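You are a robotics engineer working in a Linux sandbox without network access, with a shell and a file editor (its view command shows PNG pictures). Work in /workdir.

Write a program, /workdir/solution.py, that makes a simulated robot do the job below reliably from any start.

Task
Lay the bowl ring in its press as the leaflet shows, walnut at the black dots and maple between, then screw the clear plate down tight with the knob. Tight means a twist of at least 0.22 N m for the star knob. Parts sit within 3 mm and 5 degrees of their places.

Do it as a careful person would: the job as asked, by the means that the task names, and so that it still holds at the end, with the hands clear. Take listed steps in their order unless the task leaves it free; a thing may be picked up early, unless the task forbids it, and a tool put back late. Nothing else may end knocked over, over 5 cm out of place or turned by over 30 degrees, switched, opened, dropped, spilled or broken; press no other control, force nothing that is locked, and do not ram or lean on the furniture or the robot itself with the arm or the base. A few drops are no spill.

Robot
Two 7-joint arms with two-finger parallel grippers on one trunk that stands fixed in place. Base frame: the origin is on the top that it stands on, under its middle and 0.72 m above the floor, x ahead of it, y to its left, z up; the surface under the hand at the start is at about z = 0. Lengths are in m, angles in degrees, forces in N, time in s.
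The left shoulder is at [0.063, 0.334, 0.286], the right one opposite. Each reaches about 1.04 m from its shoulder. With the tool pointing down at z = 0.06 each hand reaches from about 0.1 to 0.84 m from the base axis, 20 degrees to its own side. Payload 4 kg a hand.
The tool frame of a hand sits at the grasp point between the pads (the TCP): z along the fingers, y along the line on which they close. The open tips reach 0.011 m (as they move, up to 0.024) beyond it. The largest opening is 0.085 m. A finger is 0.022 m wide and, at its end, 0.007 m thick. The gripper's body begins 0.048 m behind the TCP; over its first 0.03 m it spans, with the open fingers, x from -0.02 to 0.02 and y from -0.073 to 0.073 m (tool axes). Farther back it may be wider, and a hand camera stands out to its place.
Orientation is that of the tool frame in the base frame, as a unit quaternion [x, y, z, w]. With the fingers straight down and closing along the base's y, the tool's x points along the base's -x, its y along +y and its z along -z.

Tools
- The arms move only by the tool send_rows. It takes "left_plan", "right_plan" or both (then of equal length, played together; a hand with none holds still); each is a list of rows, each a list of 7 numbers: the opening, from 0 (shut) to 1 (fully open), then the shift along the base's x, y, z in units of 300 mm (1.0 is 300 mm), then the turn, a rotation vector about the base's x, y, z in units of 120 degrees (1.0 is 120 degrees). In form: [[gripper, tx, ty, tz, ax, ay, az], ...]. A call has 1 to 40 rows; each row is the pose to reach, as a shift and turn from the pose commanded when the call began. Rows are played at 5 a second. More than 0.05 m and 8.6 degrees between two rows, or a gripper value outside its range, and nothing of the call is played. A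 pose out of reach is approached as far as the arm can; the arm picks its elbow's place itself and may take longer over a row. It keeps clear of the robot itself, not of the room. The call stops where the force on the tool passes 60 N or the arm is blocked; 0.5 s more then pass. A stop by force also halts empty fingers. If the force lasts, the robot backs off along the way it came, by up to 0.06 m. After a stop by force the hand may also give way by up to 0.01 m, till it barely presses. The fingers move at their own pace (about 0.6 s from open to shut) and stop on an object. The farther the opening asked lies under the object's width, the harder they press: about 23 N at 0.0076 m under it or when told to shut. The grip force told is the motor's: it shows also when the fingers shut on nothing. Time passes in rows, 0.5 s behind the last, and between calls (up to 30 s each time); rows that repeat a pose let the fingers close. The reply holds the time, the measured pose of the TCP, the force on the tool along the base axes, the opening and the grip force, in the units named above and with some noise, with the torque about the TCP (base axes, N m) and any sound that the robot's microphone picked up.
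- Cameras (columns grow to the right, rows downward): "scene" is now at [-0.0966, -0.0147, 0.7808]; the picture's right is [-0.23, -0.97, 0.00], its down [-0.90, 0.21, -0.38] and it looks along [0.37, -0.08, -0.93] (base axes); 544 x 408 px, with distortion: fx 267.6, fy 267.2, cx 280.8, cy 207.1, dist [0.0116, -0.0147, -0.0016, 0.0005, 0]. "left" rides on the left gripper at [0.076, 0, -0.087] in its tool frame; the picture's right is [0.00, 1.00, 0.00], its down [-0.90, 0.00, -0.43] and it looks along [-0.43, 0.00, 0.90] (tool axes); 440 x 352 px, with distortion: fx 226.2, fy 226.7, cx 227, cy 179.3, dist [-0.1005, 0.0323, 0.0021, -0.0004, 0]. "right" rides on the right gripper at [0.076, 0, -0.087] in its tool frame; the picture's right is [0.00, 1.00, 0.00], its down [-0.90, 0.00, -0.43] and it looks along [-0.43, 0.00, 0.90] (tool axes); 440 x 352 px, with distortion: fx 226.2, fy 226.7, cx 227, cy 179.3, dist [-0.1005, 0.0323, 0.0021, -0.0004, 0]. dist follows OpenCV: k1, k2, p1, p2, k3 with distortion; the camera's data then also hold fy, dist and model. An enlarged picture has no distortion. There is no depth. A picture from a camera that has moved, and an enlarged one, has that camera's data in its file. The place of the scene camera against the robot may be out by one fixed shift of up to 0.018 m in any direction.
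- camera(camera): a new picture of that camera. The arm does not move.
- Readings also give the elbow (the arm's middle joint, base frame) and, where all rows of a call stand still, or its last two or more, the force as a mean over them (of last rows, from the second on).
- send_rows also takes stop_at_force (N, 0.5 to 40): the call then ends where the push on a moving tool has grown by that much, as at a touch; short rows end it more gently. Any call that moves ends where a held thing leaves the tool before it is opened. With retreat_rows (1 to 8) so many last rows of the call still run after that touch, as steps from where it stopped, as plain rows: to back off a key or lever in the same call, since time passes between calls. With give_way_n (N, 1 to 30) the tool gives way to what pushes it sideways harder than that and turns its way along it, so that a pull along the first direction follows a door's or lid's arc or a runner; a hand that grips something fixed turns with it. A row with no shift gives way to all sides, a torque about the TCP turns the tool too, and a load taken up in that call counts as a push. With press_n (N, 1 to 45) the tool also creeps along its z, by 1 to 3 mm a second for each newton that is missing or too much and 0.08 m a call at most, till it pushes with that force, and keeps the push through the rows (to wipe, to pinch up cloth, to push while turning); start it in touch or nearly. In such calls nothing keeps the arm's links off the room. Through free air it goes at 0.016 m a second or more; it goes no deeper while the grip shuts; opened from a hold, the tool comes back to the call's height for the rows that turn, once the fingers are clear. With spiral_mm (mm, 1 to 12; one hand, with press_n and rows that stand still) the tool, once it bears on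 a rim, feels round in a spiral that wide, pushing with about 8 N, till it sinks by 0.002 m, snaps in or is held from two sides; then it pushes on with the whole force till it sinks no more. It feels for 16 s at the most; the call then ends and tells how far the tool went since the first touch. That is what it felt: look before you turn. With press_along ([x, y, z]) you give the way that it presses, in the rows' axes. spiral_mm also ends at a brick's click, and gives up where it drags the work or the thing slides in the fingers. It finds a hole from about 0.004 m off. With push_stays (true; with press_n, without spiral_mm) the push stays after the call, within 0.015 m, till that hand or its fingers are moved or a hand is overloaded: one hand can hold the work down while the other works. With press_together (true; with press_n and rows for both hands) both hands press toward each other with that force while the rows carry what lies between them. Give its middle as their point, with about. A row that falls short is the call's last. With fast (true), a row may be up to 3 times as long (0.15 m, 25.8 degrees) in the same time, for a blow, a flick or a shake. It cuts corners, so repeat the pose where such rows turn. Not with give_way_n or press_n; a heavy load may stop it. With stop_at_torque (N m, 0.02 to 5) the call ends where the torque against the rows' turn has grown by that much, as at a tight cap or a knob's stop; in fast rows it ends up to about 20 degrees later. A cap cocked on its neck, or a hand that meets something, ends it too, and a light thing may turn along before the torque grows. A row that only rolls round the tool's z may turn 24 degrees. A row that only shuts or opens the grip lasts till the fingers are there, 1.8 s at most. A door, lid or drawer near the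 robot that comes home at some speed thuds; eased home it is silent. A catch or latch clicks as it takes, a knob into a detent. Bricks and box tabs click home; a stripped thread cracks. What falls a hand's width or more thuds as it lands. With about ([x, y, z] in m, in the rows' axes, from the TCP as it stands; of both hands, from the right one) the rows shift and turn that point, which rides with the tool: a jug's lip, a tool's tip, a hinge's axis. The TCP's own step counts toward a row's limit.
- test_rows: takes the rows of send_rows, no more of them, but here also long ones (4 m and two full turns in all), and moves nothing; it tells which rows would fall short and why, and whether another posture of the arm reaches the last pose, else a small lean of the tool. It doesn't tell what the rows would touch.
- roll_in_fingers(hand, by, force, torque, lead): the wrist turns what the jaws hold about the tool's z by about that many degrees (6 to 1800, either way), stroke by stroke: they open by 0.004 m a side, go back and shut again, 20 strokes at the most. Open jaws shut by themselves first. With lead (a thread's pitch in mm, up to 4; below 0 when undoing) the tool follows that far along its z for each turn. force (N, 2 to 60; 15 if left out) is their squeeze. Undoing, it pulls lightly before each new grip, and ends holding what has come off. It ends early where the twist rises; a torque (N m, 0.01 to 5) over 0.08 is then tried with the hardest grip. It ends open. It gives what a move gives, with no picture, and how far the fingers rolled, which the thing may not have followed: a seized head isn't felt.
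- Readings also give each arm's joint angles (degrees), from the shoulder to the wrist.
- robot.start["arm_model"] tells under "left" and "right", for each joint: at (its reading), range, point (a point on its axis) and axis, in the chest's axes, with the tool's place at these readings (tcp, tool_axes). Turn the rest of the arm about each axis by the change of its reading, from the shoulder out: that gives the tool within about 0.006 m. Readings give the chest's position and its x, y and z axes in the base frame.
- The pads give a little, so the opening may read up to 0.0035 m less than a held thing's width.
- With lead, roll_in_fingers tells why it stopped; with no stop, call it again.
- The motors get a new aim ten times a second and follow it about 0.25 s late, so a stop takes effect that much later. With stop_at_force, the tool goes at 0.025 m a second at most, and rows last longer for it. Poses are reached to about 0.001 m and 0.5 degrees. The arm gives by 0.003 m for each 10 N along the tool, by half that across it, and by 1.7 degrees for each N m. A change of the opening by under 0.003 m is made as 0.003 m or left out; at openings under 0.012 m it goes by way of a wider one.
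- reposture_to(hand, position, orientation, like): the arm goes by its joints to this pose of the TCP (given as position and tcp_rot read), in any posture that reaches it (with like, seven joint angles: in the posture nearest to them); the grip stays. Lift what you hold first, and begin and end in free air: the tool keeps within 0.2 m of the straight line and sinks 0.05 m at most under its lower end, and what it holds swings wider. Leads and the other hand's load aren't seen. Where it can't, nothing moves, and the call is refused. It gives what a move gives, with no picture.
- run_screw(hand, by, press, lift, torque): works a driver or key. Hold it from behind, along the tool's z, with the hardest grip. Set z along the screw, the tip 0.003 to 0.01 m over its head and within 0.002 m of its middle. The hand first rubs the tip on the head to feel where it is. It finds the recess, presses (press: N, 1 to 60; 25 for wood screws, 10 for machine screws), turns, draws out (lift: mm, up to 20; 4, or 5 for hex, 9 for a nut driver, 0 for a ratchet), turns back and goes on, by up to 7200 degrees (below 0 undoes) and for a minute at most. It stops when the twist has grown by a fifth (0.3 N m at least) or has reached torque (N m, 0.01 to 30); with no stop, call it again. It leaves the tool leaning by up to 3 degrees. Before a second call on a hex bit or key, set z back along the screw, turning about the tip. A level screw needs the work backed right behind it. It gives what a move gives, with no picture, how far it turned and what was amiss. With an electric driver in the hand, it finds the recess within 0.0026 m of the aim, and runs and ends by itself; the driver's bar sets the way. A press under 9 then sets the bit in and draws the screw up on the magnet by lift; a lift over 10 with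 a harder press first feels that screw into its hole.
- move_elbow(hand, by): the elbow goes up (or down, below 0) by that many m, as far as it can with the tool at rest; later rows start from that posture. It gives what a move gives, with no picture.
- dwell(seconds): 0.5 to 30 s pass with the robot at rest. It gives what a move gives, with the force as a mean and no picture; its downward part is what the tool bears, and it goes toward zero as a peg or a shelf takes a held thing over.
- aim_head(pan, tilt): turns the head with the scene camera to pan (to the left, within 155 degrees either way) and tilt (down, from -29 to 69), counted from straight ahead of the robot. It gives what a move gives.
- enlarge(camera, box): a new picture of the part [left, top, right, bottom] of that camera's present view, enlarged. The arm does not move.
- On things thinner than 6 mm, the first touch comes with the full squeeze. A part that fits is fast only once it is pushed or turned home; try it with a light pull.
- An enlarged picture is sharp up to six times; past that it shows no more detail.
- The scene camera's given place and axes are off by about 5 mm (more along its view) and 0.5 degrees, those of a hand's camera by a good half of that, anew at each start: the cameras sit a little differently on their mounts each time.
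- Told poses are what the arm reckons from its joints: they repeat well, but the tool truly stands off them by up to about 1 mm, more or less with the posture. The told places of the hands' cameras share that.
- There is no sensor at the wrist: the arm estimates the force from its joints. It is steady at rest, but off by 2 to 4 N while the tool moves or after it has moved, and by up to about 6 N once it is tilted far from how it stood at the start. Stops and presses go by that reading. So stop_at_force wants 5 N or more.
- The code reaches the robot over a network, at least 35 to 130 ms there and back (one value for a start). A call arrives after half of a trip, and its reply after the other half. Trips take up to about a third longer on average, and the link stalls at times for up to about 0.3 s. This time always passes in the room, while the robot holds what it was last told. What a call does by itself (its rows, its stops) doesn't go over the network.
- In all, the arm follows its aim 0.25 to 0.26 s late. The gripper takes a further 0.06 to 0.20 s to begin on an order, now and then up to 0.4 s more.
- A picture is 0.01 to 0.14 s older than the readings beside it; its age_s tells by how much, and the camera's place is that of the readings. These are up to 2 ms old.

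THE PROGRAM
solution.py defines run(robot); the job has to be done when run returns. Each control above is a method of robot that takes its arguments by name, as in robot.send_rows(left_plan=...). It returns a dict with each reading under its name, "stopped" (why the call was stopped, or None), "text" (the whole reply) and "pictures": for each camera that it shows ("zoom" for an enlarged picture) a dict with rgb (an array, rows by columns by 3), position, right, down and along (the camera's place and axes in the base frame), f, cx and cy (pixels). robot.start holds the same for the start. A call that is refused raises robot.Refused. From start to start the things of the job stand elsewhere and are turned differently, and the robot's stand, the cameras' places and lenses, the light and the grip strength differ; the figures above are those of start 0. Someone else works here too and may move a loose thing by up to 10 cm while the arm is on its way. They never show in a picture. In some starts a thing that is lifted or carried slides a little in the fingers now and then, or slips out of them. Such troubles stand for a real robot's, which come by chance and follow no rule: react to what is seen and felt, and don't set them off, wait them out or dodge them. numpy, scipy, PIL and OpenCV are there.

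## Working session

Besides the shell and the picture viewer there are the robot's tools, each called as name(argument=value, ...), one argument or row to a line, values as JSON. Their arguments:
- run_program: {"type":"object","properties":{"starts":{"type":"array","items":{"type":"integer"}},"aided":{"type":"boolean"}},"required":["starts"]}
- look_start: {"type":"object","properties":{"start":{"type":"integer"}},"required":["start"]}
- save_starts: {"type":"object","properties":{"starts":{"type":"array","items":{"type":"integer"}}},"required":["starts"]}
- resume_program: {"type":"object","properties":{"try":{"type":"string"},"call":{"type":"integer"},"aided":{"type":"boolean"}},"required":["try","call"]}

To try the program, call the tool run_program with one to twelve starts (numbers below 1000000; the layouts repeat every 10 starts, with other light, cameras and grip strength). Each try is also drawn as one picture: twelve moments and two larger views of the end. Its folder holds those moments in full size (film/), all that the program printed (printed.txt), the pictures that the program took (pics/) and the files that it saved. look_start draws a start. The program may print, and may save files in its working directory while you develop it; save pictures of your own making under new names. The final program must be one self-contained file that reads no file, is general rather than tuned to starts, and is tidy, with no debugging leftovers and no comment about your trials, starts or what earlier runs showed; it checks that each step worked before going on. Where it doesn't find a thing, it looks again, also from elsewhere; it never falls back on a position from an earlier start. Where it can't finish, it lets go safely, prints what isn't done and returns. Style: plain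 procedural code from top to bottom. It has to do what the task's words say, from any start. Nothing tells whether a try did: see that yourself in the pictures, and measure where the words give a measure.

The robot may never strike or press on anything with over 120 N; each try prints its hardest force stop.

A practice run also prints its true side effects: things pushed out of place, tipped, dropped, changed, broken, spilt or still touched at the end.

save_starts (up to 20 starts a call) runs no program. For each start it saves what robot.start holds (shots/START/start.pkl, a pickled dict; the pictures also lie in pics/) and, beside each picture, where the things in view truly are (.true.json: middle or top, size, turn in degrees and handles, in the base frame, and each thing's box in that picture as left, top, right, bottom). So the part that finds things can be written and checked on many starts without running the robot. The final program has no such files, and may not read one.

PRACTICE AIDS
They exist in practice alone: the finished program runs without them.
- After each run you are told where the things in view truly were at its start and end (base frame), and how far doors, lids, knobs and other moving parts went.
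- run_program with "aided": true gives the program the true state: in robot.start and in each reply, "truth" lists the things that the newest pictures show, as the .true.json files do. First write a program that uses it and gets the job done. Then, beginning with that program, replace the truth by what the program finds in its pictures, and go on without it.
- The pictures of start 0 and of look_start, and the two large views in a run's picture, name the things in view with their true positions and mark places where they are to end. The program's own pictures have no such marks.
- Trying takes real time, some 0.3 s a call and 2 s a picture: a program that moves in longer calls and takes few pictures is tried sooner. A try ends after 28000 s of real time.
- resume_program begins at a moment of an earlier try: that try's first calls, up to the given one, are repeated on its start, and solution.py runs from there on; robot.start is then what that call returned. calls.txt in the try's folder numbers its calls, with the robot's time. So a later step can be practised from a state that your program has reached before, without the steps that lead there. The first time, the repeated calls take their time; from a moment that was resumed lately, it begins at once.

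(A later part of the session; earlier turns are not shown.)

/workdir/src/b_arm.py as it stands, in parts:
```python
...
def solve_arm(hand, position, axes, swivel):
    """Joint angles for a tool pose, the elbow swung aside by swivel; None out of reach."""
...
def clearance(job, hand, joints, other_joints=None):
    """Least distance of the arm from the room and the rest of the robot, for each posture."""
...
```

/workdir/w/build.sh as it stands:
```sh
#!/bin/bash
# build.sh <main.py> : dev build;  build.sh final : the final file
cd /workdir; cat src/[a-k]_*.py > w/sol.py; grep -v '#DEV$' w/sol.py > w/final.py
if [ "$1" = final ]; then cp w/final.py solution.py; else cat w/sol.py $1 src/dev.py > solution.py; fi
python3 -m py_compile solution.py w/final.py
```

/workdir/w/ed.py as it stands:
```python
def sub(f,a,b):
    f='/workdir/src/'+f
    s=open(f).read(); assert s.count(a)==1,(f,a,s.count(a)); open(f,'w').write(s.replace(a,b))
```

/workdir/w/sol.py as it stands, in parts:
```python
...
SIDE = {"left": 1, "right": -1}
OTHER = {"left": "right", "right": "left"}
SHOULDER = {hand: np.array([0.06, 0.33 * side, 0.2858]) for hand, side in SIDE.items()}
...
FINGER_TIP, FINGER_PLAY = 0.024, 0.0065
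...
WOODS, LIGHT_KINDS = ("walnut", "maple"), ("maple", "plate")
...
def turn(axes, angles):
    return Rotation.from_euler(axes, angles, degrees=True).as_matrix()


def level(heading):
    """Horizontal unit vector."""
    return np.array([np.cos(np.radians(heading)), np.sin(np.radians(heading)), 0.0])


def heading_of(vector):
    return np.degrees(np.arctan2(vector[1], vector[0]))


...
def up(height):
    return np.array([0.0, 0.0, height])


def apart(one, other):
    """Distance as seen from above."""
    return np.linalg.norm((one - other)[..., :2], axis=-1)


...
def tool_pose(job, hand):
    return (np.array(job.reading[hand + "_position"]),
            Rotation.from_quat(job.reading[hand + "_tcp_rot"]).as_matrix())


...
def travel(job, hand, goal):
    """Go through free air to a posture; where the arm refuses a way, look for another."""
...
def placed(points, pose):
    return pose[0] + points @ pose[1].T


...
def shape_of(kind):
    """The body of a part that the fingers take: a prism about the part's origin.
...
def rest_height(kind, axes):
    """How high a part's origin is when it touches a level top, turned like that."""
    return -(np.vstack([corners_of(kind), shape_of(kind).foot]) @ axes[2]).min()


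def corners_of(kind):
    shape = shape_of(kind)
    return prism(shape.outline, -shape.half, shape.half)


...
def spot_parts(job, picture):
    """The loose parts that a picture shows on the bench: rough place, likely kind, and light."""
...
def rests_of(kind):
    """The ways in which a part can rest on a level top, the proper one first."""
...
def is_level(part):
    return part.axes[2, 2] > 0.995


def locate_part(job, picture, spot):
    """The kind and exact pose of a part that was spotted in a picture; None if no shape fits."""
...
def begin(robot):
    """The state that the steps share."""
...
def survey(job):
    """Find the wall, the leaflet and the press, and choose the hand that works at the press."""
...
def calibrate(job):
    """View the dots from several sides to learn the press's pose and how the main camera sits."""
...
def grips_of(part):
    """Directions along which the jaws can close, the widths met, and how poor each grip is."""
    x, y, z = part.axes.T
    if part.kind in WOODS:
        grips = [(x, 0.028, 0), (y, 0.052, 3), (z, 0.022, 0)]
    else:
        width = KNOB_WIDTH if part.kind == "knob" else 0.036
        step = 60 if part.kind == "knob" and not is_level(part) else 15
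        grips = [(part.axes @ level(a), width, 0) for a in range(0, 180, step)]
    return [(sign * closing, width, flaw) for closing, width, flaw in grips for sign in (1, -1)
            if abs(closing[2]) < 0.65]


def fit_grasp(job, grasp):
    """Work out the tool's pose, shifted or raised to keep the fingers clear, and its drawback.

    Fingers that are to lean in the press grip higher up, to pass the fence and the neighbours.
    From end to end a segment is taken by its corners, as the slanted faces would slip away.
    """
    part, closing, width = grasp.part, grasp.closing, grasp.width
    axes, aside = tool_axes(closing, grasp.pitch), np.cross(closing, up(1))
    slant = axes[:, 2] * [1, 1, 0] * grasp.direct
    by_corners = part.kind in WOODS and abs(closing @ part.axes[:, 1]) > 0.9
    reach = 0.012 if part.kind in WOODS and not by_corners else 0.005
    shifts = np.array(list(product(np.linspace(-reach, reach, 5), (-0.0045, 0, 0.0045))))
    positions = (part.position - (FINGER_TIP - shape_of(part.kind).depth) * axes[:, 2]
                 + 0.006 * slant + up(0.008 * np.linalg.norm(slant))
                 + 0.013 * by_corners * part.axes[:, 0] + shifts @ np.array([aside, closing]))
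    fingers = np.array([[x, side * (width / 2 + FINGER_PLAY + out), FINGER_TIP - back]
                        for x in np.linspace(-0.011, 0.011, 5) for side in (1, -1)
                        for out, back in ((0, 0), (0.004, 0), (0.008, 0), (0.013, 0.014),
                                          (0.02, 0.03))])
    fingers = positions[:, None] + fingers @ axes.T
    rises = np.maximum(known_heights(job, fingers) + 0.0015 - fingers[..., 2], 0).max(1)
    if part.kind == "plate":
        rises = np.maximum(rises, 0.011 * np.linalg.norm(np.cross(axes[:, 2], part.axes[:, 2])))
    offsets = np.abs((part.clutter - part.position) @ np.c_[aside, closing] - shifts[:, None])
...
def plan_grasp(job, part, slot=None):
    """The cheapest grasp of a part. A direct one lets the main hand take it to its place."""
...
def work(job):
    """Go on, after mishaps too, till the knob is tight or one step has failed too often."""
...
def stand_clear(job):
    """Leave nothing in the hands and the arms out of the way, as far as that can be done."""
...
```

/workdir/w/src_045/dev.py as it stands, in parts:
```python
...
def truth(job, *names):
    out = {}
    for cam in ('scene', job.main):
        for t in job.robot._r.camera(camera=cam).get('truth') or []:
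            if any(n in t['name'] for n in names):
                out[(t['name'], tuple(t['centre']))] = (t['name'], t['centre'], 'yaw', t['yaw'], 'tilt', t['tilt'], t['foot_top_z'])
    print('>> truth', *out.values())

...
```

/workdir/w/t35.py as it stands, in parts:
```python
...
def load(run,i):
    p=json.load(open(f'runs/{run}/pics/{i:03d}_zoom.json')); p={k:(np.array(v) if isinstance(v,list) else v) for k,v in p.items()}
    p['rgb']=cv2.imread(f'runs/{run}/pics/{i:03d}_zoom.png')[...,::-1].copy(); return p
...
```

```bash
cd /workdir; ls runs/045_start64 runs/045_start64/pics runs/045_start64/film | head -150; cat w/mont.py w/lp.py w/pr.sh
```

```text
runs/045_start64:
calls.txt
film
film.png
pics
printed.txt
solution.py

runs/045_start64/film:
00_0s.png
01_26s.png
02_58s.png
03_93s.png
04_132s.png
05_158s.png
06_225s.png
07_245s.png
08_276s.png
09_308s.png
10_403s.png
11_451s.png

runs/045_start64/pics:
000_left.json
000_left.png
000_right.json
000_right.png
000_scene.json
000_scene.png
004_zoom.json
004_zoom.png
007_zoom.json
007_zoom.png
010_zoom.json
010_zoom.png
013_zoom.json
013_zoom.png
019_scene.json
019_scene.png
020_zoom.json
020_zoom.png
021_zoom.json
021_zoom.png
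022_zoom.json
022_zoom.png
023_zoom.json
023_zoom.png
024_zoom.json
024_zoom.png
025_zoom.json
025_zoom.png
026_zoom.json
026_zoom.png
027_zoom.json
027_zoom.png
028_zoom.json
028_zoom.png
029_zoom.json
029_zoom.png
036_zoom.json
036_zoom.png
059_zoom.json
059_zoom.png
080_zoom.json
080_zoom.png
087_scene.json
087_scene.png
096_zoom.json
096_zoom.png
099_zoom.json
099_zoom.png
101_zoom.json
101_zoom.png
103_zoom.json
103_zoom.png
106_zoom.json
106_zoom.png
108_zoom.json
108_zoom.png
112_zoom.json
112_zoom.png
135_scene.json
135_scene.png
136_zoom.json
136_zoom.png
137_zoom.json
137_zoom.png
138_scene.json
138_scene.png
139_zoom.json
139_zoom.png
142_left.json
142_left.png
143_zoom.json
143_zoom.png
146_left.json
146_left.png
147_zoom.json
147_zoom.png
150_scene.json
150_scene.png
151_zoom.json
151_zoom.png
154_left.json
154_left.png
157_left.json
157_left.png
158_zoom.json
158_zoom.png
161_scene.json
161_scene.png
162_zoom.json
162_zoom.png
165_left.json
165_left.png
168_left.json
168_left.png
169_zoom.json
169_zoom.png
172_scene.json
172_scene.png
173_zoom.json
173_zoom.png
176_left.json
176_left.png
179_left.json
179_left.png
180_zoom.json
180_zoom.png
183_scene.json
183_scene.png
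184_zoom.json
184_zoom.png
187_left.json
187_left.png
190_left.json
190_left.png
191_zoom.json
191_zoom.png
194_scene.json
194_scene.png
195_zoom.json
195_zoom.png
196_zoom.json
196_zoom.png
199_left.json
199_left.png
202_left.json
202_left.png
203_zoom.json
import sys
from PIL import Image
def mont(files,out,cols=3,scale=1):
    ims=[Image.open(f).convert('RGB') for f in files]
    w=max(i.width for i in ims);h=max(i.height for i in ims)
    rows=(len(ims)+cols-1)//cols
    W=Image.new('RGB',(w*cols,h*rows))
    for k,i in enumerate(ims): W.paste(i,((k%cols)*w,(k//cols)*h))
    if scale!=1: W=W.resize((int(W.width*scale),int(W.height*scale)),Image.LANCZOS)
    W.save(out)
if __name__=='__main__':
    mont(sys.argv[4:],sys.argv[1],int(sys.argv[2]),float(sys.argv[3]))
import sys,pickle,cv2,numpy as np
# lp.py run cols scale idx...
L=pickle.load(open(f'runs/{sys.argv[1]}/log.pkl','rb'))
cols=int(sys.argv[2]); sc=float(sys.argv[3]); ims=[]
for i in map(int,sys.argv[4:]):
    for k,p in L[i][2]['pictures'].items():
        im=cv2.resize(p['rgb'],(int(440*sc),int(352*sc)),interpolation=cv2.INTER_AREA if sc<1 else cv2.INTER_CUBIC)
        im=(255*(im/255)**0.8).astype(np.uint8); cv2.putText(im,str(i),(5,25),0,0.8,(255,255,0),2); ims.append(im)
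while len(ims)%cols: ims.append(ims[0]*0)
cv2.imwrite('w/a.png',np.vstack([np.hstack(ims[k:k+cols]) for k in range(0,len(ims),cols)])[...,::-1])
#!/bin/bash
# summary of a run's printout
grep -vE '^   #|^   (fence|first|look scene)' runs/$1/printed.txt | sed -E 's/np.float64//g; s/array//g; s/, \[\(.*$//' | cut -c1-170
```

```bash
cd /workdir; python3 w/mont.py w/a.png 3 1.0 runs/045_start64/pics/{135_scene,136_zoom,137_zoom,142_left,143_zoom,146_left}.png; python3 - <<'E'
import json
for t in json.load(open('shots/64/pics/000_scene.true.json')): print(t if isinstance(t,str) else {k:t[k] for k in t if k in('name','centre','yaw','size')})
E
```

```text
time_s
things
```

View /workdir/w/a.png

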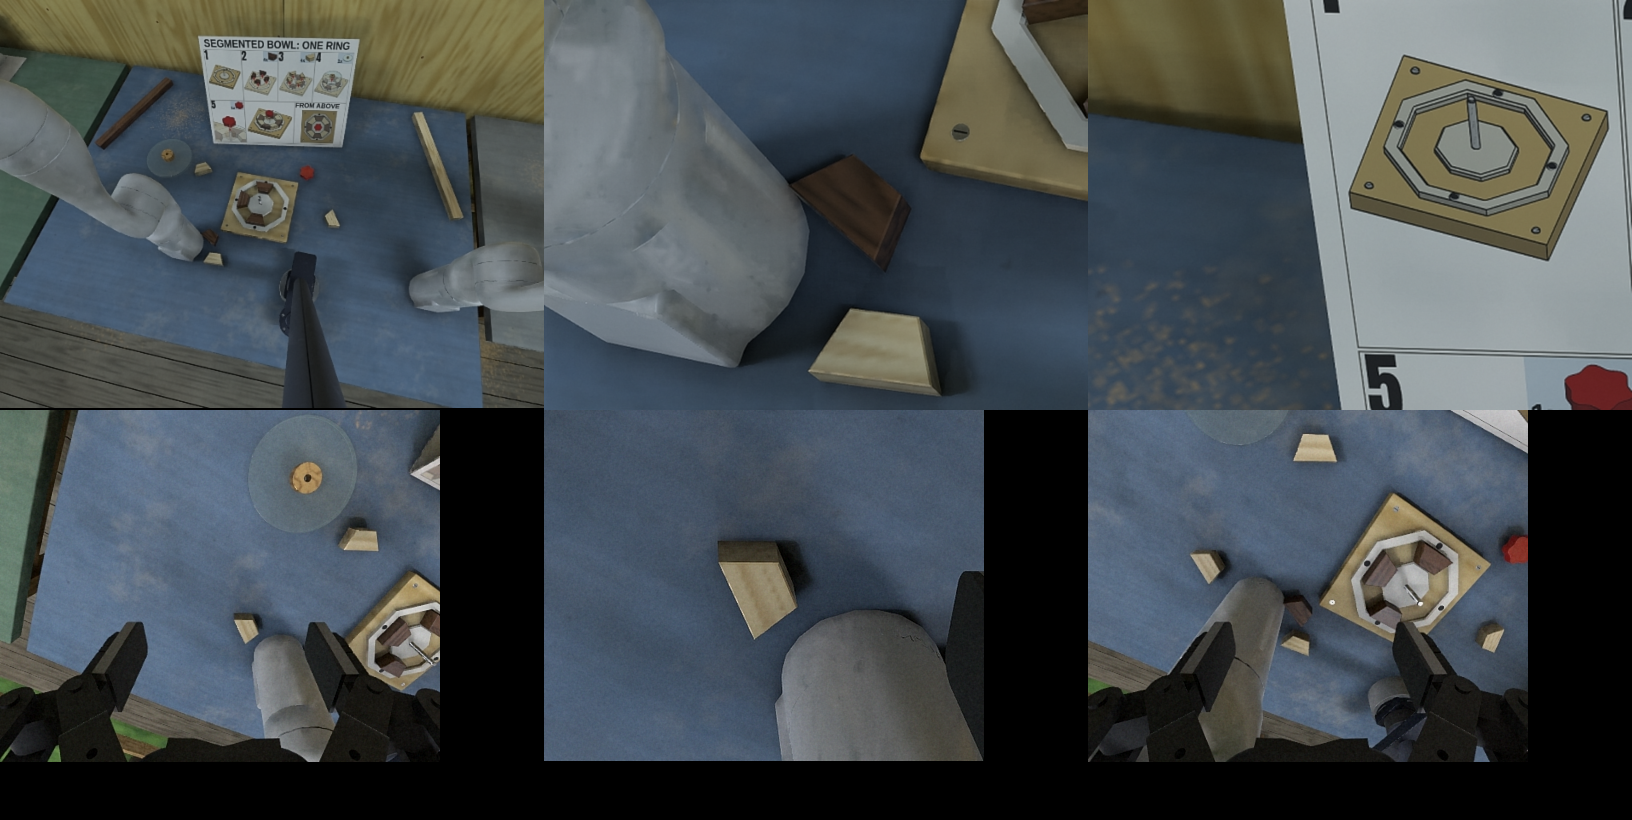

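```bash
cd /workdir; cat src/[a-k]_*.py > w/sol.py; cat > w/t39.py <<'E'
import sys,pickle,json,io,contextlib; sys.path.insert(0,'w')
import numpy as np, cv2
import sol as S
from itertools import product
s=pickle.load(open('shots/64/start.pkl','rb')); job=S.begin(S.SimpleNamespace(start=s)); S.survey(job)
T=json.load(open('shots/64/pics/000_scene.true.json'))['things']
for t in T: print(t['name'],t['centre'],t.get('yaw'))
print(job.press)
def pic(n):
    d=json.load(open(f'runs/045_start64/pics/{n}.json')); d={k:(np.array(v) if isinstance(v,list) else v) for k,v in d.items()}
    d['rgb']=cv2.imread(f'runs/045_start64/pics/{n}.png')[...,::-1].copy(); return d
p=pic('136_zoom'); print({k:v for k,v in p.items() if k!='rgb'})
E
python3 w/t39.py
```

```text
walnut segment [0.249, 0.021, 0.011] 83.0
maple segment [0.032, 0.238, 0.011] 94.0
walnut segment [0.358, 0.141, 0.011] -116.0
walnut segment [0.194, 0.371, 0.011] 156.0
maple segment [0.206, -0.058, 0.011] -150.0
walnut segment [0.317, -0.208, 0.011] -96.0
maple segment [0.298, 0.357, 0.011] 119.0
press plate [0.318, 0.475, 0.014] -89.0
star knob [0.344, 0.035, 0.012] 123.0
bowl ring leaflet [0.528, 0.162, 0.133] -81.0
long walnut strip [0.47, 0.65, 0.011] -22.0
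[0.216 0.136 0.   ]
{'position': array([-0.0949,  0.0128,  0.7817]), 'right': array([ 0.1937, -0.9811,  0.    ]), 'down': array([-0.9041, -0.1785, -0.3882]), 'along': array([ 0.3809,  0.0752, -0.9216]), 'f': 1801.0, 'cx': 766.1, 'cy': 13.7, 'age_s': 0.04}
```

```bash
cd /workdir; cat >> w/t39.py <<'E'
job.press=np.array([0.21,0.15,0]); job.press_heading=0; job.laid={0,2,4}
for h in S.SIDE: job.reading[h+'_joint angles']=S.PARKED
spots=S.spot_parts(job,p)
for sp in spots:
    part=S.locate_part(job,p,sp); print(sp.kind,sp.position.round(3),part and (part.position.round(3),S.heading_of(part.axes[:,0]).round(),part.fit.round(2),len(part.clutter)))
    if sp.kind=='walnut': w=part
part=w
part.position=np.array([0.091,0.266,0.011])
pickle.dump((job.__dict__|{'robot':None},part),open('w/t39.pkl','wb'))
for hand in S.SIDE:
  for closing,width,flaw in S.grips_of(part):
    for pitch in (-52,-39,-26,0,13,26,39,52,65):
        g=S.SimpleNamespace(part=part,hand=hand,closing=closing,width=width,pitch=pitch,direct=False); S.fit_grasp(job,g)
        position,axes=g.tool
        hover = position + (max(0.07, S.HOVER - position[2]) / axes[2, 2]) * axes[:, 2]
        best=-1
        for sw in (0,-12,12,-25,25,-40,40,-55,55):
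            J=[S.solve_arm(hand,pp,axes,sw) for pp in (hover,position)]
            if all(q is not None for q in J): best=max(best,S.clearance(job,hand,np.array(J),S.PARKED).min())
        print(hand,S.heading_of(closing).round(),width,pitch,'z',axes[:,2].round(2),'drawback',round(g.drawback,1),'gap',round(best,3))
E
python3 w/t39.py | tail -76
```

```text
[0.216 0.136 0.   ]
{'position': array([-0.0949,  0.0128,  0.7817]), 'right': array([ 0.1937, -0.9811,  0.    ]), 'down': array([-0.9041, -0.1785, -0.3882]), 'along': array([ 0.3809,  0.0752, -0.9216]), 'f': 1801.0, 'cx': 766.1, 'cy': 13.7, 'age_s': 0.04}
maple [0.033 0.226 0.014] (array([0.033, 0.226, 0.011]), np.float64(-176.0), np.float64(0.66), 162)
walnut [0.094 0.255 0.014] (array([0.094, 0.254, 0.011]), np.float64(152.0), np.float64(0.68), 538)
left 152.0 0.028 -52 z [ 0.38  0.69 -0.62] drawback 0.4 gap -0.044
left 152.0 0.028 -39 z [ 0.3   0.55 -0.78] drawback 0.0 gap -1
left 152.0 0.028 -26 z [ 0.21  0.39 -0.9 ] drawback 0.0 gap -1
left 152.0 0.028 0 z [ 0.  0. -1.] drawback 0.0 gap -1
left 152.0 0.028 13 z [-0.11 -0.2  -0.97] drawback 0.0 gap -1
left 152.0 0.028 26 z [-0.21 -0.39 -0.9 ] drawback 0.0 gap -1
left 152.0 0.028 39 z [-0.3  -0.55 -0.78] drawback 0.0 gap -1
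left 152.0 0.028 52 z [-0.38 -0.69 -0.62] drawback 0.0 gap -1
left 152.0 0.028 65 z [-0.43 -0.8  -0.42] drawback 0.7 gap -0.036
left -28.0 0.028 -52 z [-0.38 -0.69 -0.62] drawback 0.0 gap -1
left -28.0 0.028 -39 z [-0.3  -0.55 -0.78] drawback 0.0 gap -1
left -28.0 0.028 -26 z [-0.21 -0.39 -0.9 ] drawback 0.0 gap -1
left -28.0 0.028 0 z [ 0.  0. -1.] drawback 0.0 gap -1
left -28.0 0.028 13 z [ 0.11  0.2  -0.97] drawback 0.0 gap -1
left -28.0 0.028 26 z [ 0.21  0.39 -0.9 ] drawback 0.0 gap -1
left -28.0 0.028 39 z [ 0.3   0.55 -0.78] drawback 0.0 gap -1
left -28.0 0.028 52 z [ 0.38  0.69 -0.62] drawback 0.4 gap -0.044
left -28.0 0.028 65 z [ 0.43  0.8  -0.42] drawback 0.7 gap -0.047
left -118.0 0.052 -52 z [-0.69  0.38 -0.62] drawback 0.0 gap -0.044
left -118.0 0.052 -39 z [-0.55  0.3  -0.78] drawback 0.0 gap -1
left -118.0 0.052 -26 z [-0.39  0.21 -0.9 ] drawback 0.0 gap -1
left -118.0 0.052 0 z [ 0.  0. -1.] drawback 0.0 gap -1
left -118.0 0.052 13 z [ 0.2  -0.11 -0.97] drawback 0.0 gap -1
left -118.0 0.052 26 z [ 0.39 -0.21 -0.9 ] drawback 0.0 gap -1
left -118.0 0.052 39 z [ 0.55 -0.3  -0.78] drawback 0.0 gap -1
left -118.0 0.052 52 z [ 0.69 -0.38 -0.62] drawback 0.0 gap -1
left -118.0 0.052 65 z [ 0.8  -0.43 -0.42] drawback 0.7 gap -0.05
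left 62.0 0.052 -52 z [ 0.69 -0.38 -0.62] drawback 0.0 gap -1
left 62.0 0.052 -39 z [ 0.55 -0.3  -0.78] drawback 0.0 gap -1
left 62.0 0.052 -26 z [ 0.39 -0.21 -0.9 ] drawback 0.0 gap -1
left 62.0 0.052 0 z [ 0.  0. -1.] drawback 0.0 gap -1
left 62.0 0.052 13 z [-0.2   0.11 -0.97] drawback 0.0 gap -1
left 62.0 0.052 26 z [-0.39  0.21 -0.9 ] drawback 0.0 gap -1
left 62.0 0.052 39 z [-0.55  0.3  -0.78] drawback 0.0 gap -1
left 62.0 0.052 52 z [-0.69  0.38 -0.62] drawback 0.0 gap -0.02
left 62.0 0.052 65 z [-0.8   0.43 -0.42] drawback 0.7 gap -0.05
right 152.0 0.028 -52 z [ 0.38  0.69 -0.62] drawback 0.4 gap -0.044
right 152.0 0.028 -39 z [ 0.3   0.55 -0.78] drawback 0.0 gap -0.061
right 152.0 0.028 -26 z [ 0.21  0.39 -0.9 ] drawback 0.0 gap -0.004
right 152.0 0.028 0 z [ 0.  0. -1.] drawback 0.0 gap -0.041
right 152.0 0.028 13 z [-0.11 -0.2  -0.97] drawback 0.0 gap -0.06
right 152.0 0.028 26 z [-0.21 -0.39 -0.9 ] drawback 0.0 gap -1
right 152.0 0.028 39 z [-0.3  -0.55 -0.78] drawback 0.0 gap -1
right 152.0 0.028 52 z [-0.38 -0.69 -0.62] drawback 0.0 gap -1
right 152.0 0.028 65 z [-0.43 -0.8  -0.42] drawback 0.7 gap -1
right -28.0 0.028 -52 z [-0.38 -0.69 -0.62] drawback 0.0 gap -1
right -28.0 0.028 -39 z [-0.3  -0.55 -0.78] drawback 0.0 gap -1
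right -28.0 0.028 -26 z [-0.21 -0.39 -0.9 ] drawback 0.0 gap -1
right -28.0 0.028 0 z [ 0.  0. -1.] drawback 0.0 gap -0.06
right -28.0 0.028 13 z [ 0.11  0.2  -0.97] drawback 0.0 gap -0.036
right -28.0 0.028 26 z [ 0.21  0.39 -0.9 ] drawback 0.0 gap -0.014
right -28.0 0.028 39 z [ 0.3   0.55 -0.78] drawback 0.0 gap -0.061
right -28.0 0.028 52 z [ 0.38  0.69 -0.62] drawback 0.4 gap -0.044
right -28.0 0.028 65 z [ 0.43  0.8  -0.42] drawback 0.7 gap -1
right -118.0 0.052 -52 z [-0.69  0.38 -0.62] drawback 0.0 gap -0.044
right -118.0 0.052 -39 z [-0.55  0.3  -0.78] drawback 0.0 gap -0.013
right -118.0 0.052 -26 z [-0.39  0.21 -0.9 ] drawback 0.0 gap -0.01
right -118.0 0.052 0 z [ 0.  0. -1.] drawback 0.0 gap -0.051
right -118.0 0.052 13 z [ 0.2  -0.11 -0.97] drawback 0.0 gap -0.067
right -118.0 0.052 26 z [ 0.39 -0.21 -0.9 ] drawback 0.0 gap -0.078
right -118.0 0.052 39 z [ 0.55 -0.3  -0.78] drawback 0.0 gap -1
right -118.0 0.052 52 z [ 0.69 -0.38 -0.62] drawback 0.0 gap -1
right -118.0 0.052 65 z [ 0.8  -0.43 -0.42] drawback 0.7 gap -1
right 62.0 0.052 -52 z [ 0.69 -0.38 -0.62] drawback 0.0 gap -1
right 62.0 0.052 -39 z [ 0.55 -0.3  -0.78] drawback 0.0 gap -1
right 62.0 0.052 -26 z [ 0.39 -0.21 -0.9 ] drawback 0.0 gap -0.078
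right 62.0 0.052 0 z [ 0.  0. -1.] drawback 0.0 gap -0.076
right 62.0 0.052 13 z [-0.2   0.11 -0.97] drawback 0.0 gap -0.044
right 62.0 0.052 26 z [-0.39  0.21 -0.9 ] drawback 0.0 gap -0.027
right 62.0 0.052 39 z [-0.55  0.3  -0.78] drawback 0.0 gap -0.007
right 62.0 0.052 52 z [-0.69  0.38 -0.62] drawback 0.0 gap -0.02
right 62.0 0.052 65 z [-0.8   0.43 -0.42] drawback 0.7 gap -0.05
```

```bash
cd /workdir; cp w/sol.py w/sol_old.py; cat w/ed.py; python3 - <<'E'
import sys; sys.path.insert(0,'w')
from ed import sub
sub('src/g_fetch.py','''    """Directions along which the jaws can close, the widths met, and how poor each grip is."""
    x, y, z = part.axes.T
    if part.kind in WOODS:
        grips = [(x, 0.028, 0), (y, 0.052, 3), (z, 0.022, 0)]
    else:
''','''    """Directions along which the jaws can close, the widths met, and how poor each grip is.

    A segment in a tight spot can be gripped askew; it may then turn between the jaws.
    """
    x, y, z = part.axes.T
    if part.kind in WOODS:
        grips = [(x, 0), (y, 3), (z, 0)]
        grips += [(turn("Z", side * askew) @ closing, 9) for closing in (x, z) for side in (1, -1)
                  for askew in (18, 35, 50, 65, 78) if abs(closing[2]) < 0.3]
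        corners = corners_of(part.kind) @ part.axes.T
        grips = [(closing, np.ptp(corners @ closing).round(3), flaw) for closing, flaw in grips]
    else:
''')
sub('src/g_fetch.py','''    From end to end a segment is taken by its corners, as the slanted faces would slip away.
''','''    The jaws are centred on the corners that they meet first, as slanted faces would slip away.
''')
sub('src/g_fetch.py','''    by_corners = part.kind in WOODS and abs(closing @ part.axes[:, 1]) > 0.9
    reach = 0.012 if part.kind in WOODS and not by_corners else 0.005
''','''    corners = placed(corners_of(part.kind), (part.position, part.axes))
    middle = np.mean([corners[along > along.max() - 0.0005].mean(0)
                      for along in (corners @ closing, -corners @ closing)], axis=0)
    reach = 0.012 if width < 0.03 else 0.005
''')
sub('src/g_fetch.py','''    positions = (part.position - (FINGER_TIP - shape_of(part.kind).depth) * axes[:, 2]
                 + 0.006 * slant + up(0.008 * np.linalg.norm(slant))
                 + 0.013 * by_corners * part.axes[:, 0] + shifts @ np.array([aside, closing]))
''','''    positions = (middle - (FINGER_TIP - shape_of(part.kind).depth) * axes[:, 2] + 0.006 * slant
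                 + up(0.008 * np.linalg.norm(slant)) + shifts @ np.array([aside, closing]))
''')
E
cat src/[a-k]_*.py > w/sol.py
cat > w/t40.py <<'E'
import sys,pickle,time,importlib,io,contextlib; sys.path.insert(0,'w')
import numpy as np
from multiprocessing import Pool
# parts that hug a column or the trunk (planning only)
def place(S,job,rng):
    while True:
        rest=S.rests_of('maple')[0 if rng.random()<0.7 else rng.integers(1,4)]
        axes=S.turn('Z',rng.uniform(0,360))@rest
        c=S.SHOULDER[S.OTHER[job.main]]*[1,1,0] if rng.random()<0.8 else np.zeros(3)
        p=c+rng.uniform(0.055,0.095)*S.level(rng.uniform(0,360))+S.up(S.rest_height('maple',axes))
        cs=S.placed(S.corners_of('maple'),(p,axes)); pts=np.array([(a+b)/2 for a in cs for b in cs])
        if S.apart(pts,c).min()>0.047 and np.abs(pts-job.press)[:,:2].max(1).min()>0.096 and (p-c)[0]>-0.02 and S.apart(p,job.press)<0.3: return S.SimpleNamespace(kind='maple',position=p,axes=axes,clutter=S.NO_POINTS),c
def one(arg):
    name,k,i=arg; S=importlib.import_module(name)
    s=pickle.load(open(f'shots/{k}/start.pkl','rb')); job=S.begin(S.SimpleNamespace(start=s)); S.survey(job); job.press_heading=0; job.laid={0,2,4,6}
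    rng=np.random.default_rng(100*k+i)
    for h in S.SIDE: job.reading[h+'_joint angles']=S.PARKED
    part,c=place(S,job,rng)
    S.command=lambda *a,**k: None
    hist=[]; info=(k,part.position[:2].round(3),round(float(S.apart(part.position,c)),3),S.is_level(part)); t=time.time()
    for n in range(1,6):
        try:
            with contextlib.redirect_stdout(io.StringIO()): g=S.plan_grasp(job,part,1)
        except S.Trouble: return 0,*info,hist,round(time.time()-t,1)
        job.failed_grasps.append(g.tool); hist.append((g.hand[0],g.pitch,float(g.width),int(g.posture[0]),round(g.cost)))
        try: S.travel(job,g.hand,g.posture); return n,*info,hist,round(time.time()-t,1)
        except S.Trouble: pass
    return 99,*info,hist,round(time.time()-t,1)
if __name__=='__main__':
    for name in sys.argv[1:]:
        R=Pool(2).map(one,[(name,k,i) for k in (0,1,2,3,4,6) for i in range(20)],1); print(name,np.unique([r[0] for r in R],return_counts=True),np.max([r[-1] for r in R]))
        if name!='sol_old':
            for r in R:
                if r[0]!=1: print('  ',*r)
E
time python3 w/t40.py sol_old sol
```

```text
def sub(f,a,b):
    f='/workdir/src/'+f
    s=open(f).read(); assert s.count(a)==1,(f,a,s.count(a)); open(f,'w').write(s.replace(a,b))
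sol_old (array([0, 1]), array([ 19, 101])) 0.4
sol (array([0, 1]), array([ 19, 101])) 0.4
   0 0 [0.065 0.044] 0.078 True [] 0.2
   0 0 [ 0.076 -0.009] 0.077 True [] 0.2
   0 0 [ 0.113 -0.279] 0.074 True [] 0.2
   0 1 [0.128 0.295] 0.077 True [] 0.2
   0 1 [0.062 0.26 ] 0.07 False [] 0.2
   0 1 [0.078 0.253] 0.079 True [] 0.2
   0 1 [0.095 0.269] 0.07 True [] 0.2
   0 1 [0.05  0.265] 0.066 True [] 0.2
   0 1 [0.128 0.329] 0.068 True [] 0.1
   0 2 [ 0.134 -0.309] 0.077 True [] 0.1
   0 2 [ 0.029 -0.072] 0.078 True [] 0.2
   0 2 [ 0.056 -0.269] 0.061 False [] 0.2
   0 3 [ 0.071 -0.014] 0.072 True [] 0.2
   0 3 [0.07  0.393] 0.064 True [] 0.1
   0 4 [0.067 0.032] 0.075 True [] 0.2
   0 4 [0.042 0.06 ] 0.074 False [] 0.2
   0 6 [0.073 0.397] 0.069 True [] 0.1
   0 6 [0.08  0.262] 0.071 False [] 0.2
   0 6 [0.111 0.277] 0.073 True [] 0.2Traceback (most recent call last):
  File "<stdin>", line 3, in <module>
  File "/workdir/w/ed.py", line 3, in sub
    s=open(f).read(); assert s.count(a)==1,(f,a,s.count(a)); open(f,'w').write(s.replace(a,b))
      ~~~~^^^
FileNotFoundError: [Errno 2] No such file or directory: '/workdir/src/src/g_fetch.py'

real	0m30.416s
user	0m57.991s
sys	0m1.628s
```

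```bash
cd /workdir; python3 - <<'E'
import sys; sys.path.insert(0,'w')
from ed import sub
sub('g_fetch.py','''    """Directions along which the jaws can close, the widths met, and how poor each grip is."""
    x, y, z = part.axes.T
    if part.kind in WOODS:
        grips = [(x, 0.028, 0), (y, 0.052, 3), (z, 0.022, 0)]
    else:
''','''    """Directions along which the jaws can close, the widths met, and how poor each grip is.

    A segment in a tight spot can be gripped askew; it may then turn between the jaws.
    """
    x, y, z = part.axes.T
    if part.kind in WOODS:
        grips = [(x, 0), (y, 3), (z, 0)]
        grips += [(turn("Z", side * askew) @ closing, 9) for closing in (x, z) for side in (1, -1)
                  for askew in (18, 35, 50, 65, 78) if abs(closing[2]) < 0.3]
        corners = corners_of(part.kind) @ part.axes.T
        grips = [(closing, np.ptp(corners @ closing).round(3), flaw) for closing, flaw in grips]
    else:
''')
sub('g_fetch.py','''    From end to end a segment is taken by its corners, as the slanted faces would slip away.
''','''    The jaws are centred on the corners that they meet first, as slanted faces would slip away.
''')
sub('g_fetch.py','''    by_corners = part.kind in WOODS and abs(closing @ part.axes[:, 1]) > 0.9
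    reach = 0.012 if part.kind in WOODS and not by_corners else 0.005
''','''    corners = placed(corners_of(part.kind), (part.position, part.axes))
    middle = np.mean([corners[along > along.max() - 0.0005].mean(0)
                      for along in (corners @ closing, -corners @ closing)], axis=0)
    reach = 0.012 if width < 0.03 else 0.005
''')
sub('g_fetch.py','''    positions = (part.position - (FINGER_TIP - shape_of(part.kind).depth) * axes[:, 2]
                 + 0.006 * slant + up(0.008 * np.linalg.norm(slant))
                 + 0.013 * by_corners * part.axes[:, 0] + shifts @ np.array([aside, closing]))
''','''    positions = (middle - (FINGER_TIP - shape_of(part.kind).depth) * axes[:, 2] + 0.006 * slant
                 + up(0.008 * np.linalg.norm(slant)) + shifts @ np.array([aside, closing]))
''')
E
cat src/[a-k]_*.py > w/sol.py; time python3 w/t40.py sol
```

```text
sol (array([1]), array([120])) 3.8
real	0m50.060s
user	1m36.981s
sys	0m0.907s
```

```bash
cd /workdir; python3 w/t39.py | awk '$NF>0.004 && /gap/'; cat > src/x17.py <<'E'
def run(robot):
    job = begin(SimpleNamespace(start=pickle.load(open('/workdir/shots/64/start.pkl', 'rb')))); survey(job)
    job.robot = robot; job.reading.update(robot.start)
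    for h in SIDE: job.aim[h] = tool_pose(job, h); job.opening[h] = min(0.085, job.reading[h + '_width'])
    calibrate(job)
    job.laid = {0, 2, 4}
    truth(job, 'walnut')
    work(job)
    stand_clear(job)
E
w/build.sh src/x17.py
```

```text
left -10.0 0.039 39 z [ 0.11  0.62 -0.78] drawback 4.3 gap 0.005
left -173.0 0.046 -39 z [-0.07  0.63 -0.78] drawback 0.0 gap 0.015
left 7.0 0.046 39 z [-0.07  0.63 -0.78] drawback 0.0 gap 0.012
left 22.0 0.049 39 z [-0.23  0.59 -0.78] drawback 0.0 gap 0.01
left 37.0 0.048 39 z [-0.37  0.51 -0.78] drawback 0.0 gap 0.01
right -10.0 0.039 39 z [ 0.11  0.62 -0.78] drawback 4.3 gap 0.005
right -173.0 0.046 -39 z [-0.07  0.63 -0.78] drawback 0.0 gap 0.015
right -173.0 0.046 -26 z [-0.05  0.44 -0.9 ] drawback 0.0 gap 0.006
right 7.0 0.046 39 z [-0.07  0.63 -0.78] drawback 0.0 gap 0.012
right -158.0 0.049 -26 z [-0.16  0.41 -0.9 ] drawback 0.0 gap 0.006
right 22.0 0.049 39 z [-0.23  0.59 -0.78] drawback 0.0 gap 0.01
right -143.0 0.048 -26 z [-0.26  0.35 -0.9 ] drawback 0.0 gap 0.006
right 37.0 0.048 39 z [-0.37  0.51 -0.78] drawback 0.0 gap 0.01
```

resume_program(
  try="045_start64",
  call=108,
  aided=true,
)

```text
start 64: the program crashed; ended at 1002 s after 357 calls; force stops 0; side effects: none; picture: runs/047_start64/film.png
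truly, at the start (base frame, m): walnut segment middle [0.249, 0.021, 0.011], turned 83.0 degrees; maple segment middle [0.032, 0.238, 0.011], turned 94.0 degrees; walnut segment middle [0.358, 0.141, 0.011], turned -116.0 degrees; walnut segment middle [0.194, 0.371, 0.011], turned 156.0 degrees; maple segment middle [0.206, -0.058, 0.011], turned -150.0 degrees; walnut segment middle [0.317, -0.208, 0.011], turned -96.0 degrees; maple segment middle [0.298, 0.357, 0.011], turned 119.0 degrees; press plate middle [0.318, 0.475, 0.014], turned -89.0 degrees; star knob middle [0.344, 0.035, 0.012], turned 123.0 degrees; bowl ring leaflet middle [0.528, 0.162, 0.133], turned -81.0 degrees; long walnut strip middle [0.47, 0.65, 0.011], turned -22.0 degrees
truly, at the end (base frame, m): walnut segment middle [0.26, 0.151, 0.029], turned -89.0 degrees; maple segment middle [0.034, 0.239, 0.011], turned 103.0 degrees; walnut segment middle [0.211, 0.2, 0.029], turned 0.0 degrees; walnut segment middle [0.063, 0.265, 0.011], turned -20.0 degrees; maple segment middle [0.206, -0.058, 0.011], turned -150.0 degrees; walnut segment middle [0.161, 0.15, 0.029], turned 90.0 degrees; star knob middle [0.344, 0.035, 0.012], turned 123.0 degrees
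2402] [0.6, -0.4, 0.8] 0.0848 0.0 [-53, -4, 0, 124, 0, 60, 23]
   #341 repos 975.7s l [0.2002, 0.3002, 0.24] [0.2, -1.2, 0.6] 0.0848 0.1 [10, -19, 0, 134, 0, 65, -41]
   #342 camera 
   #343 enlarge 
   look left maple [0.034 0.238] None
   look left walnut [0.063 0.262] ('walnut', array([0.0471, 0.2435, 0.011 ]), np.float64(49.4), array([0., 0., 1.]), np.float64(0.39), [('walnut', 0.33), ('walnut', 0.36), ('walnut', 0.35)])
   #344 send_ 977.6s l [0.2004, 0.3003, 0.2401] [0.2, -1.2, 0.6] 0.0848 0.1 [10, -19, 0, 134, 0, 65, -41]
   #345 repos 984.1s l [-0.05, 0.4992, 0.2402] [-0.1, -0.5, 0.6] 0.0848 0.1 [-117, -10, 4, 128, 1, 61, 31]
   #346 camera 
   #347 send_ 985.5s l [-0.05, 0.4993, 0.2402] [-0.2, -0.3, 0.7] 0.0848 0.1 [-117, -10, 4, 128, 1, 61, 31]
   #348 repos 990.3s l [0.362, 0.5746, 0.2337] [-1.0, -0.7, 0.4] 0.0848 0.0 [-29, 15, 7, 102, 3, 62, 107]
   #349 repos 992.3s l [0.4196, 0.4506, 0.2398] [-0.2, -0.7, -0.1] 0.0848 0.1 [-20, 13, -1, 103, 0, 62, 108]
   #350 camera 
   #351 send_ 994.5s l [0.4198, 0.4501, 0.2397] [-0.1, -0.6, 0.2] 0.0848 0.0 [-20, 13, -1, 103, 0, 62, 108]
   #352 repos 999.7s l [0.1076, 0.126, 0.2434] [-0.4, -1.4, 1.2] 0.0848 0.1 [78, -9, 1, 127, 0, 61, 160]
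   #353 repos 1001.6s l [-0.0, 0.1297, 0.2401] [-0.6, -1.5, 1.4] 0.0848 0.1 [104, -8, -1, 127, 0, 61, 164]
   #354 camera 
   #355 enlarge 
   look left maple [0.049 0.256] ('walnut', array([0.0642, 0.2678, 0.011 ]), np.float64(-19.6), array([0., 0., 1.]), np.float64(0.65), [('maple', 0.46), ('maple', 0.42)])
Mishap: the walnut lies out of reach.
real 754
Traceback (most recent call last):
  File "solution.py", line 1787, in run
    _run(p)
    ~~~~^^^
  File "solution.py", line 1759, in run
    work(job)
    ~~~~^^^^^
  File "solution.py", line 1710, in work
    next_step(job)
    ~~~~~~~~~^^^^^
  File "solution.py", line 1676, in next_step
    lay_segment(job, open_slots[0])
    ~~~~~~~~~~~^^^^^^^^^^^^^^^^^^^^
  File "solution.py", line 1500, in lay_segment
    fetch(job, kind, slot)
    ~~~~~^^^^^^^^^^^^^^^^^
  File "solution.py", line 1469, in fetch
    grasp = plan_grasp(job, find_part(job, kind), slot)
  File "solution.py", line 1315, in plan_grasp
    raise Trouble(f"the {part.kind} lies out of reach")
<run_path>.Trouble: the walnut lies out of reach
```

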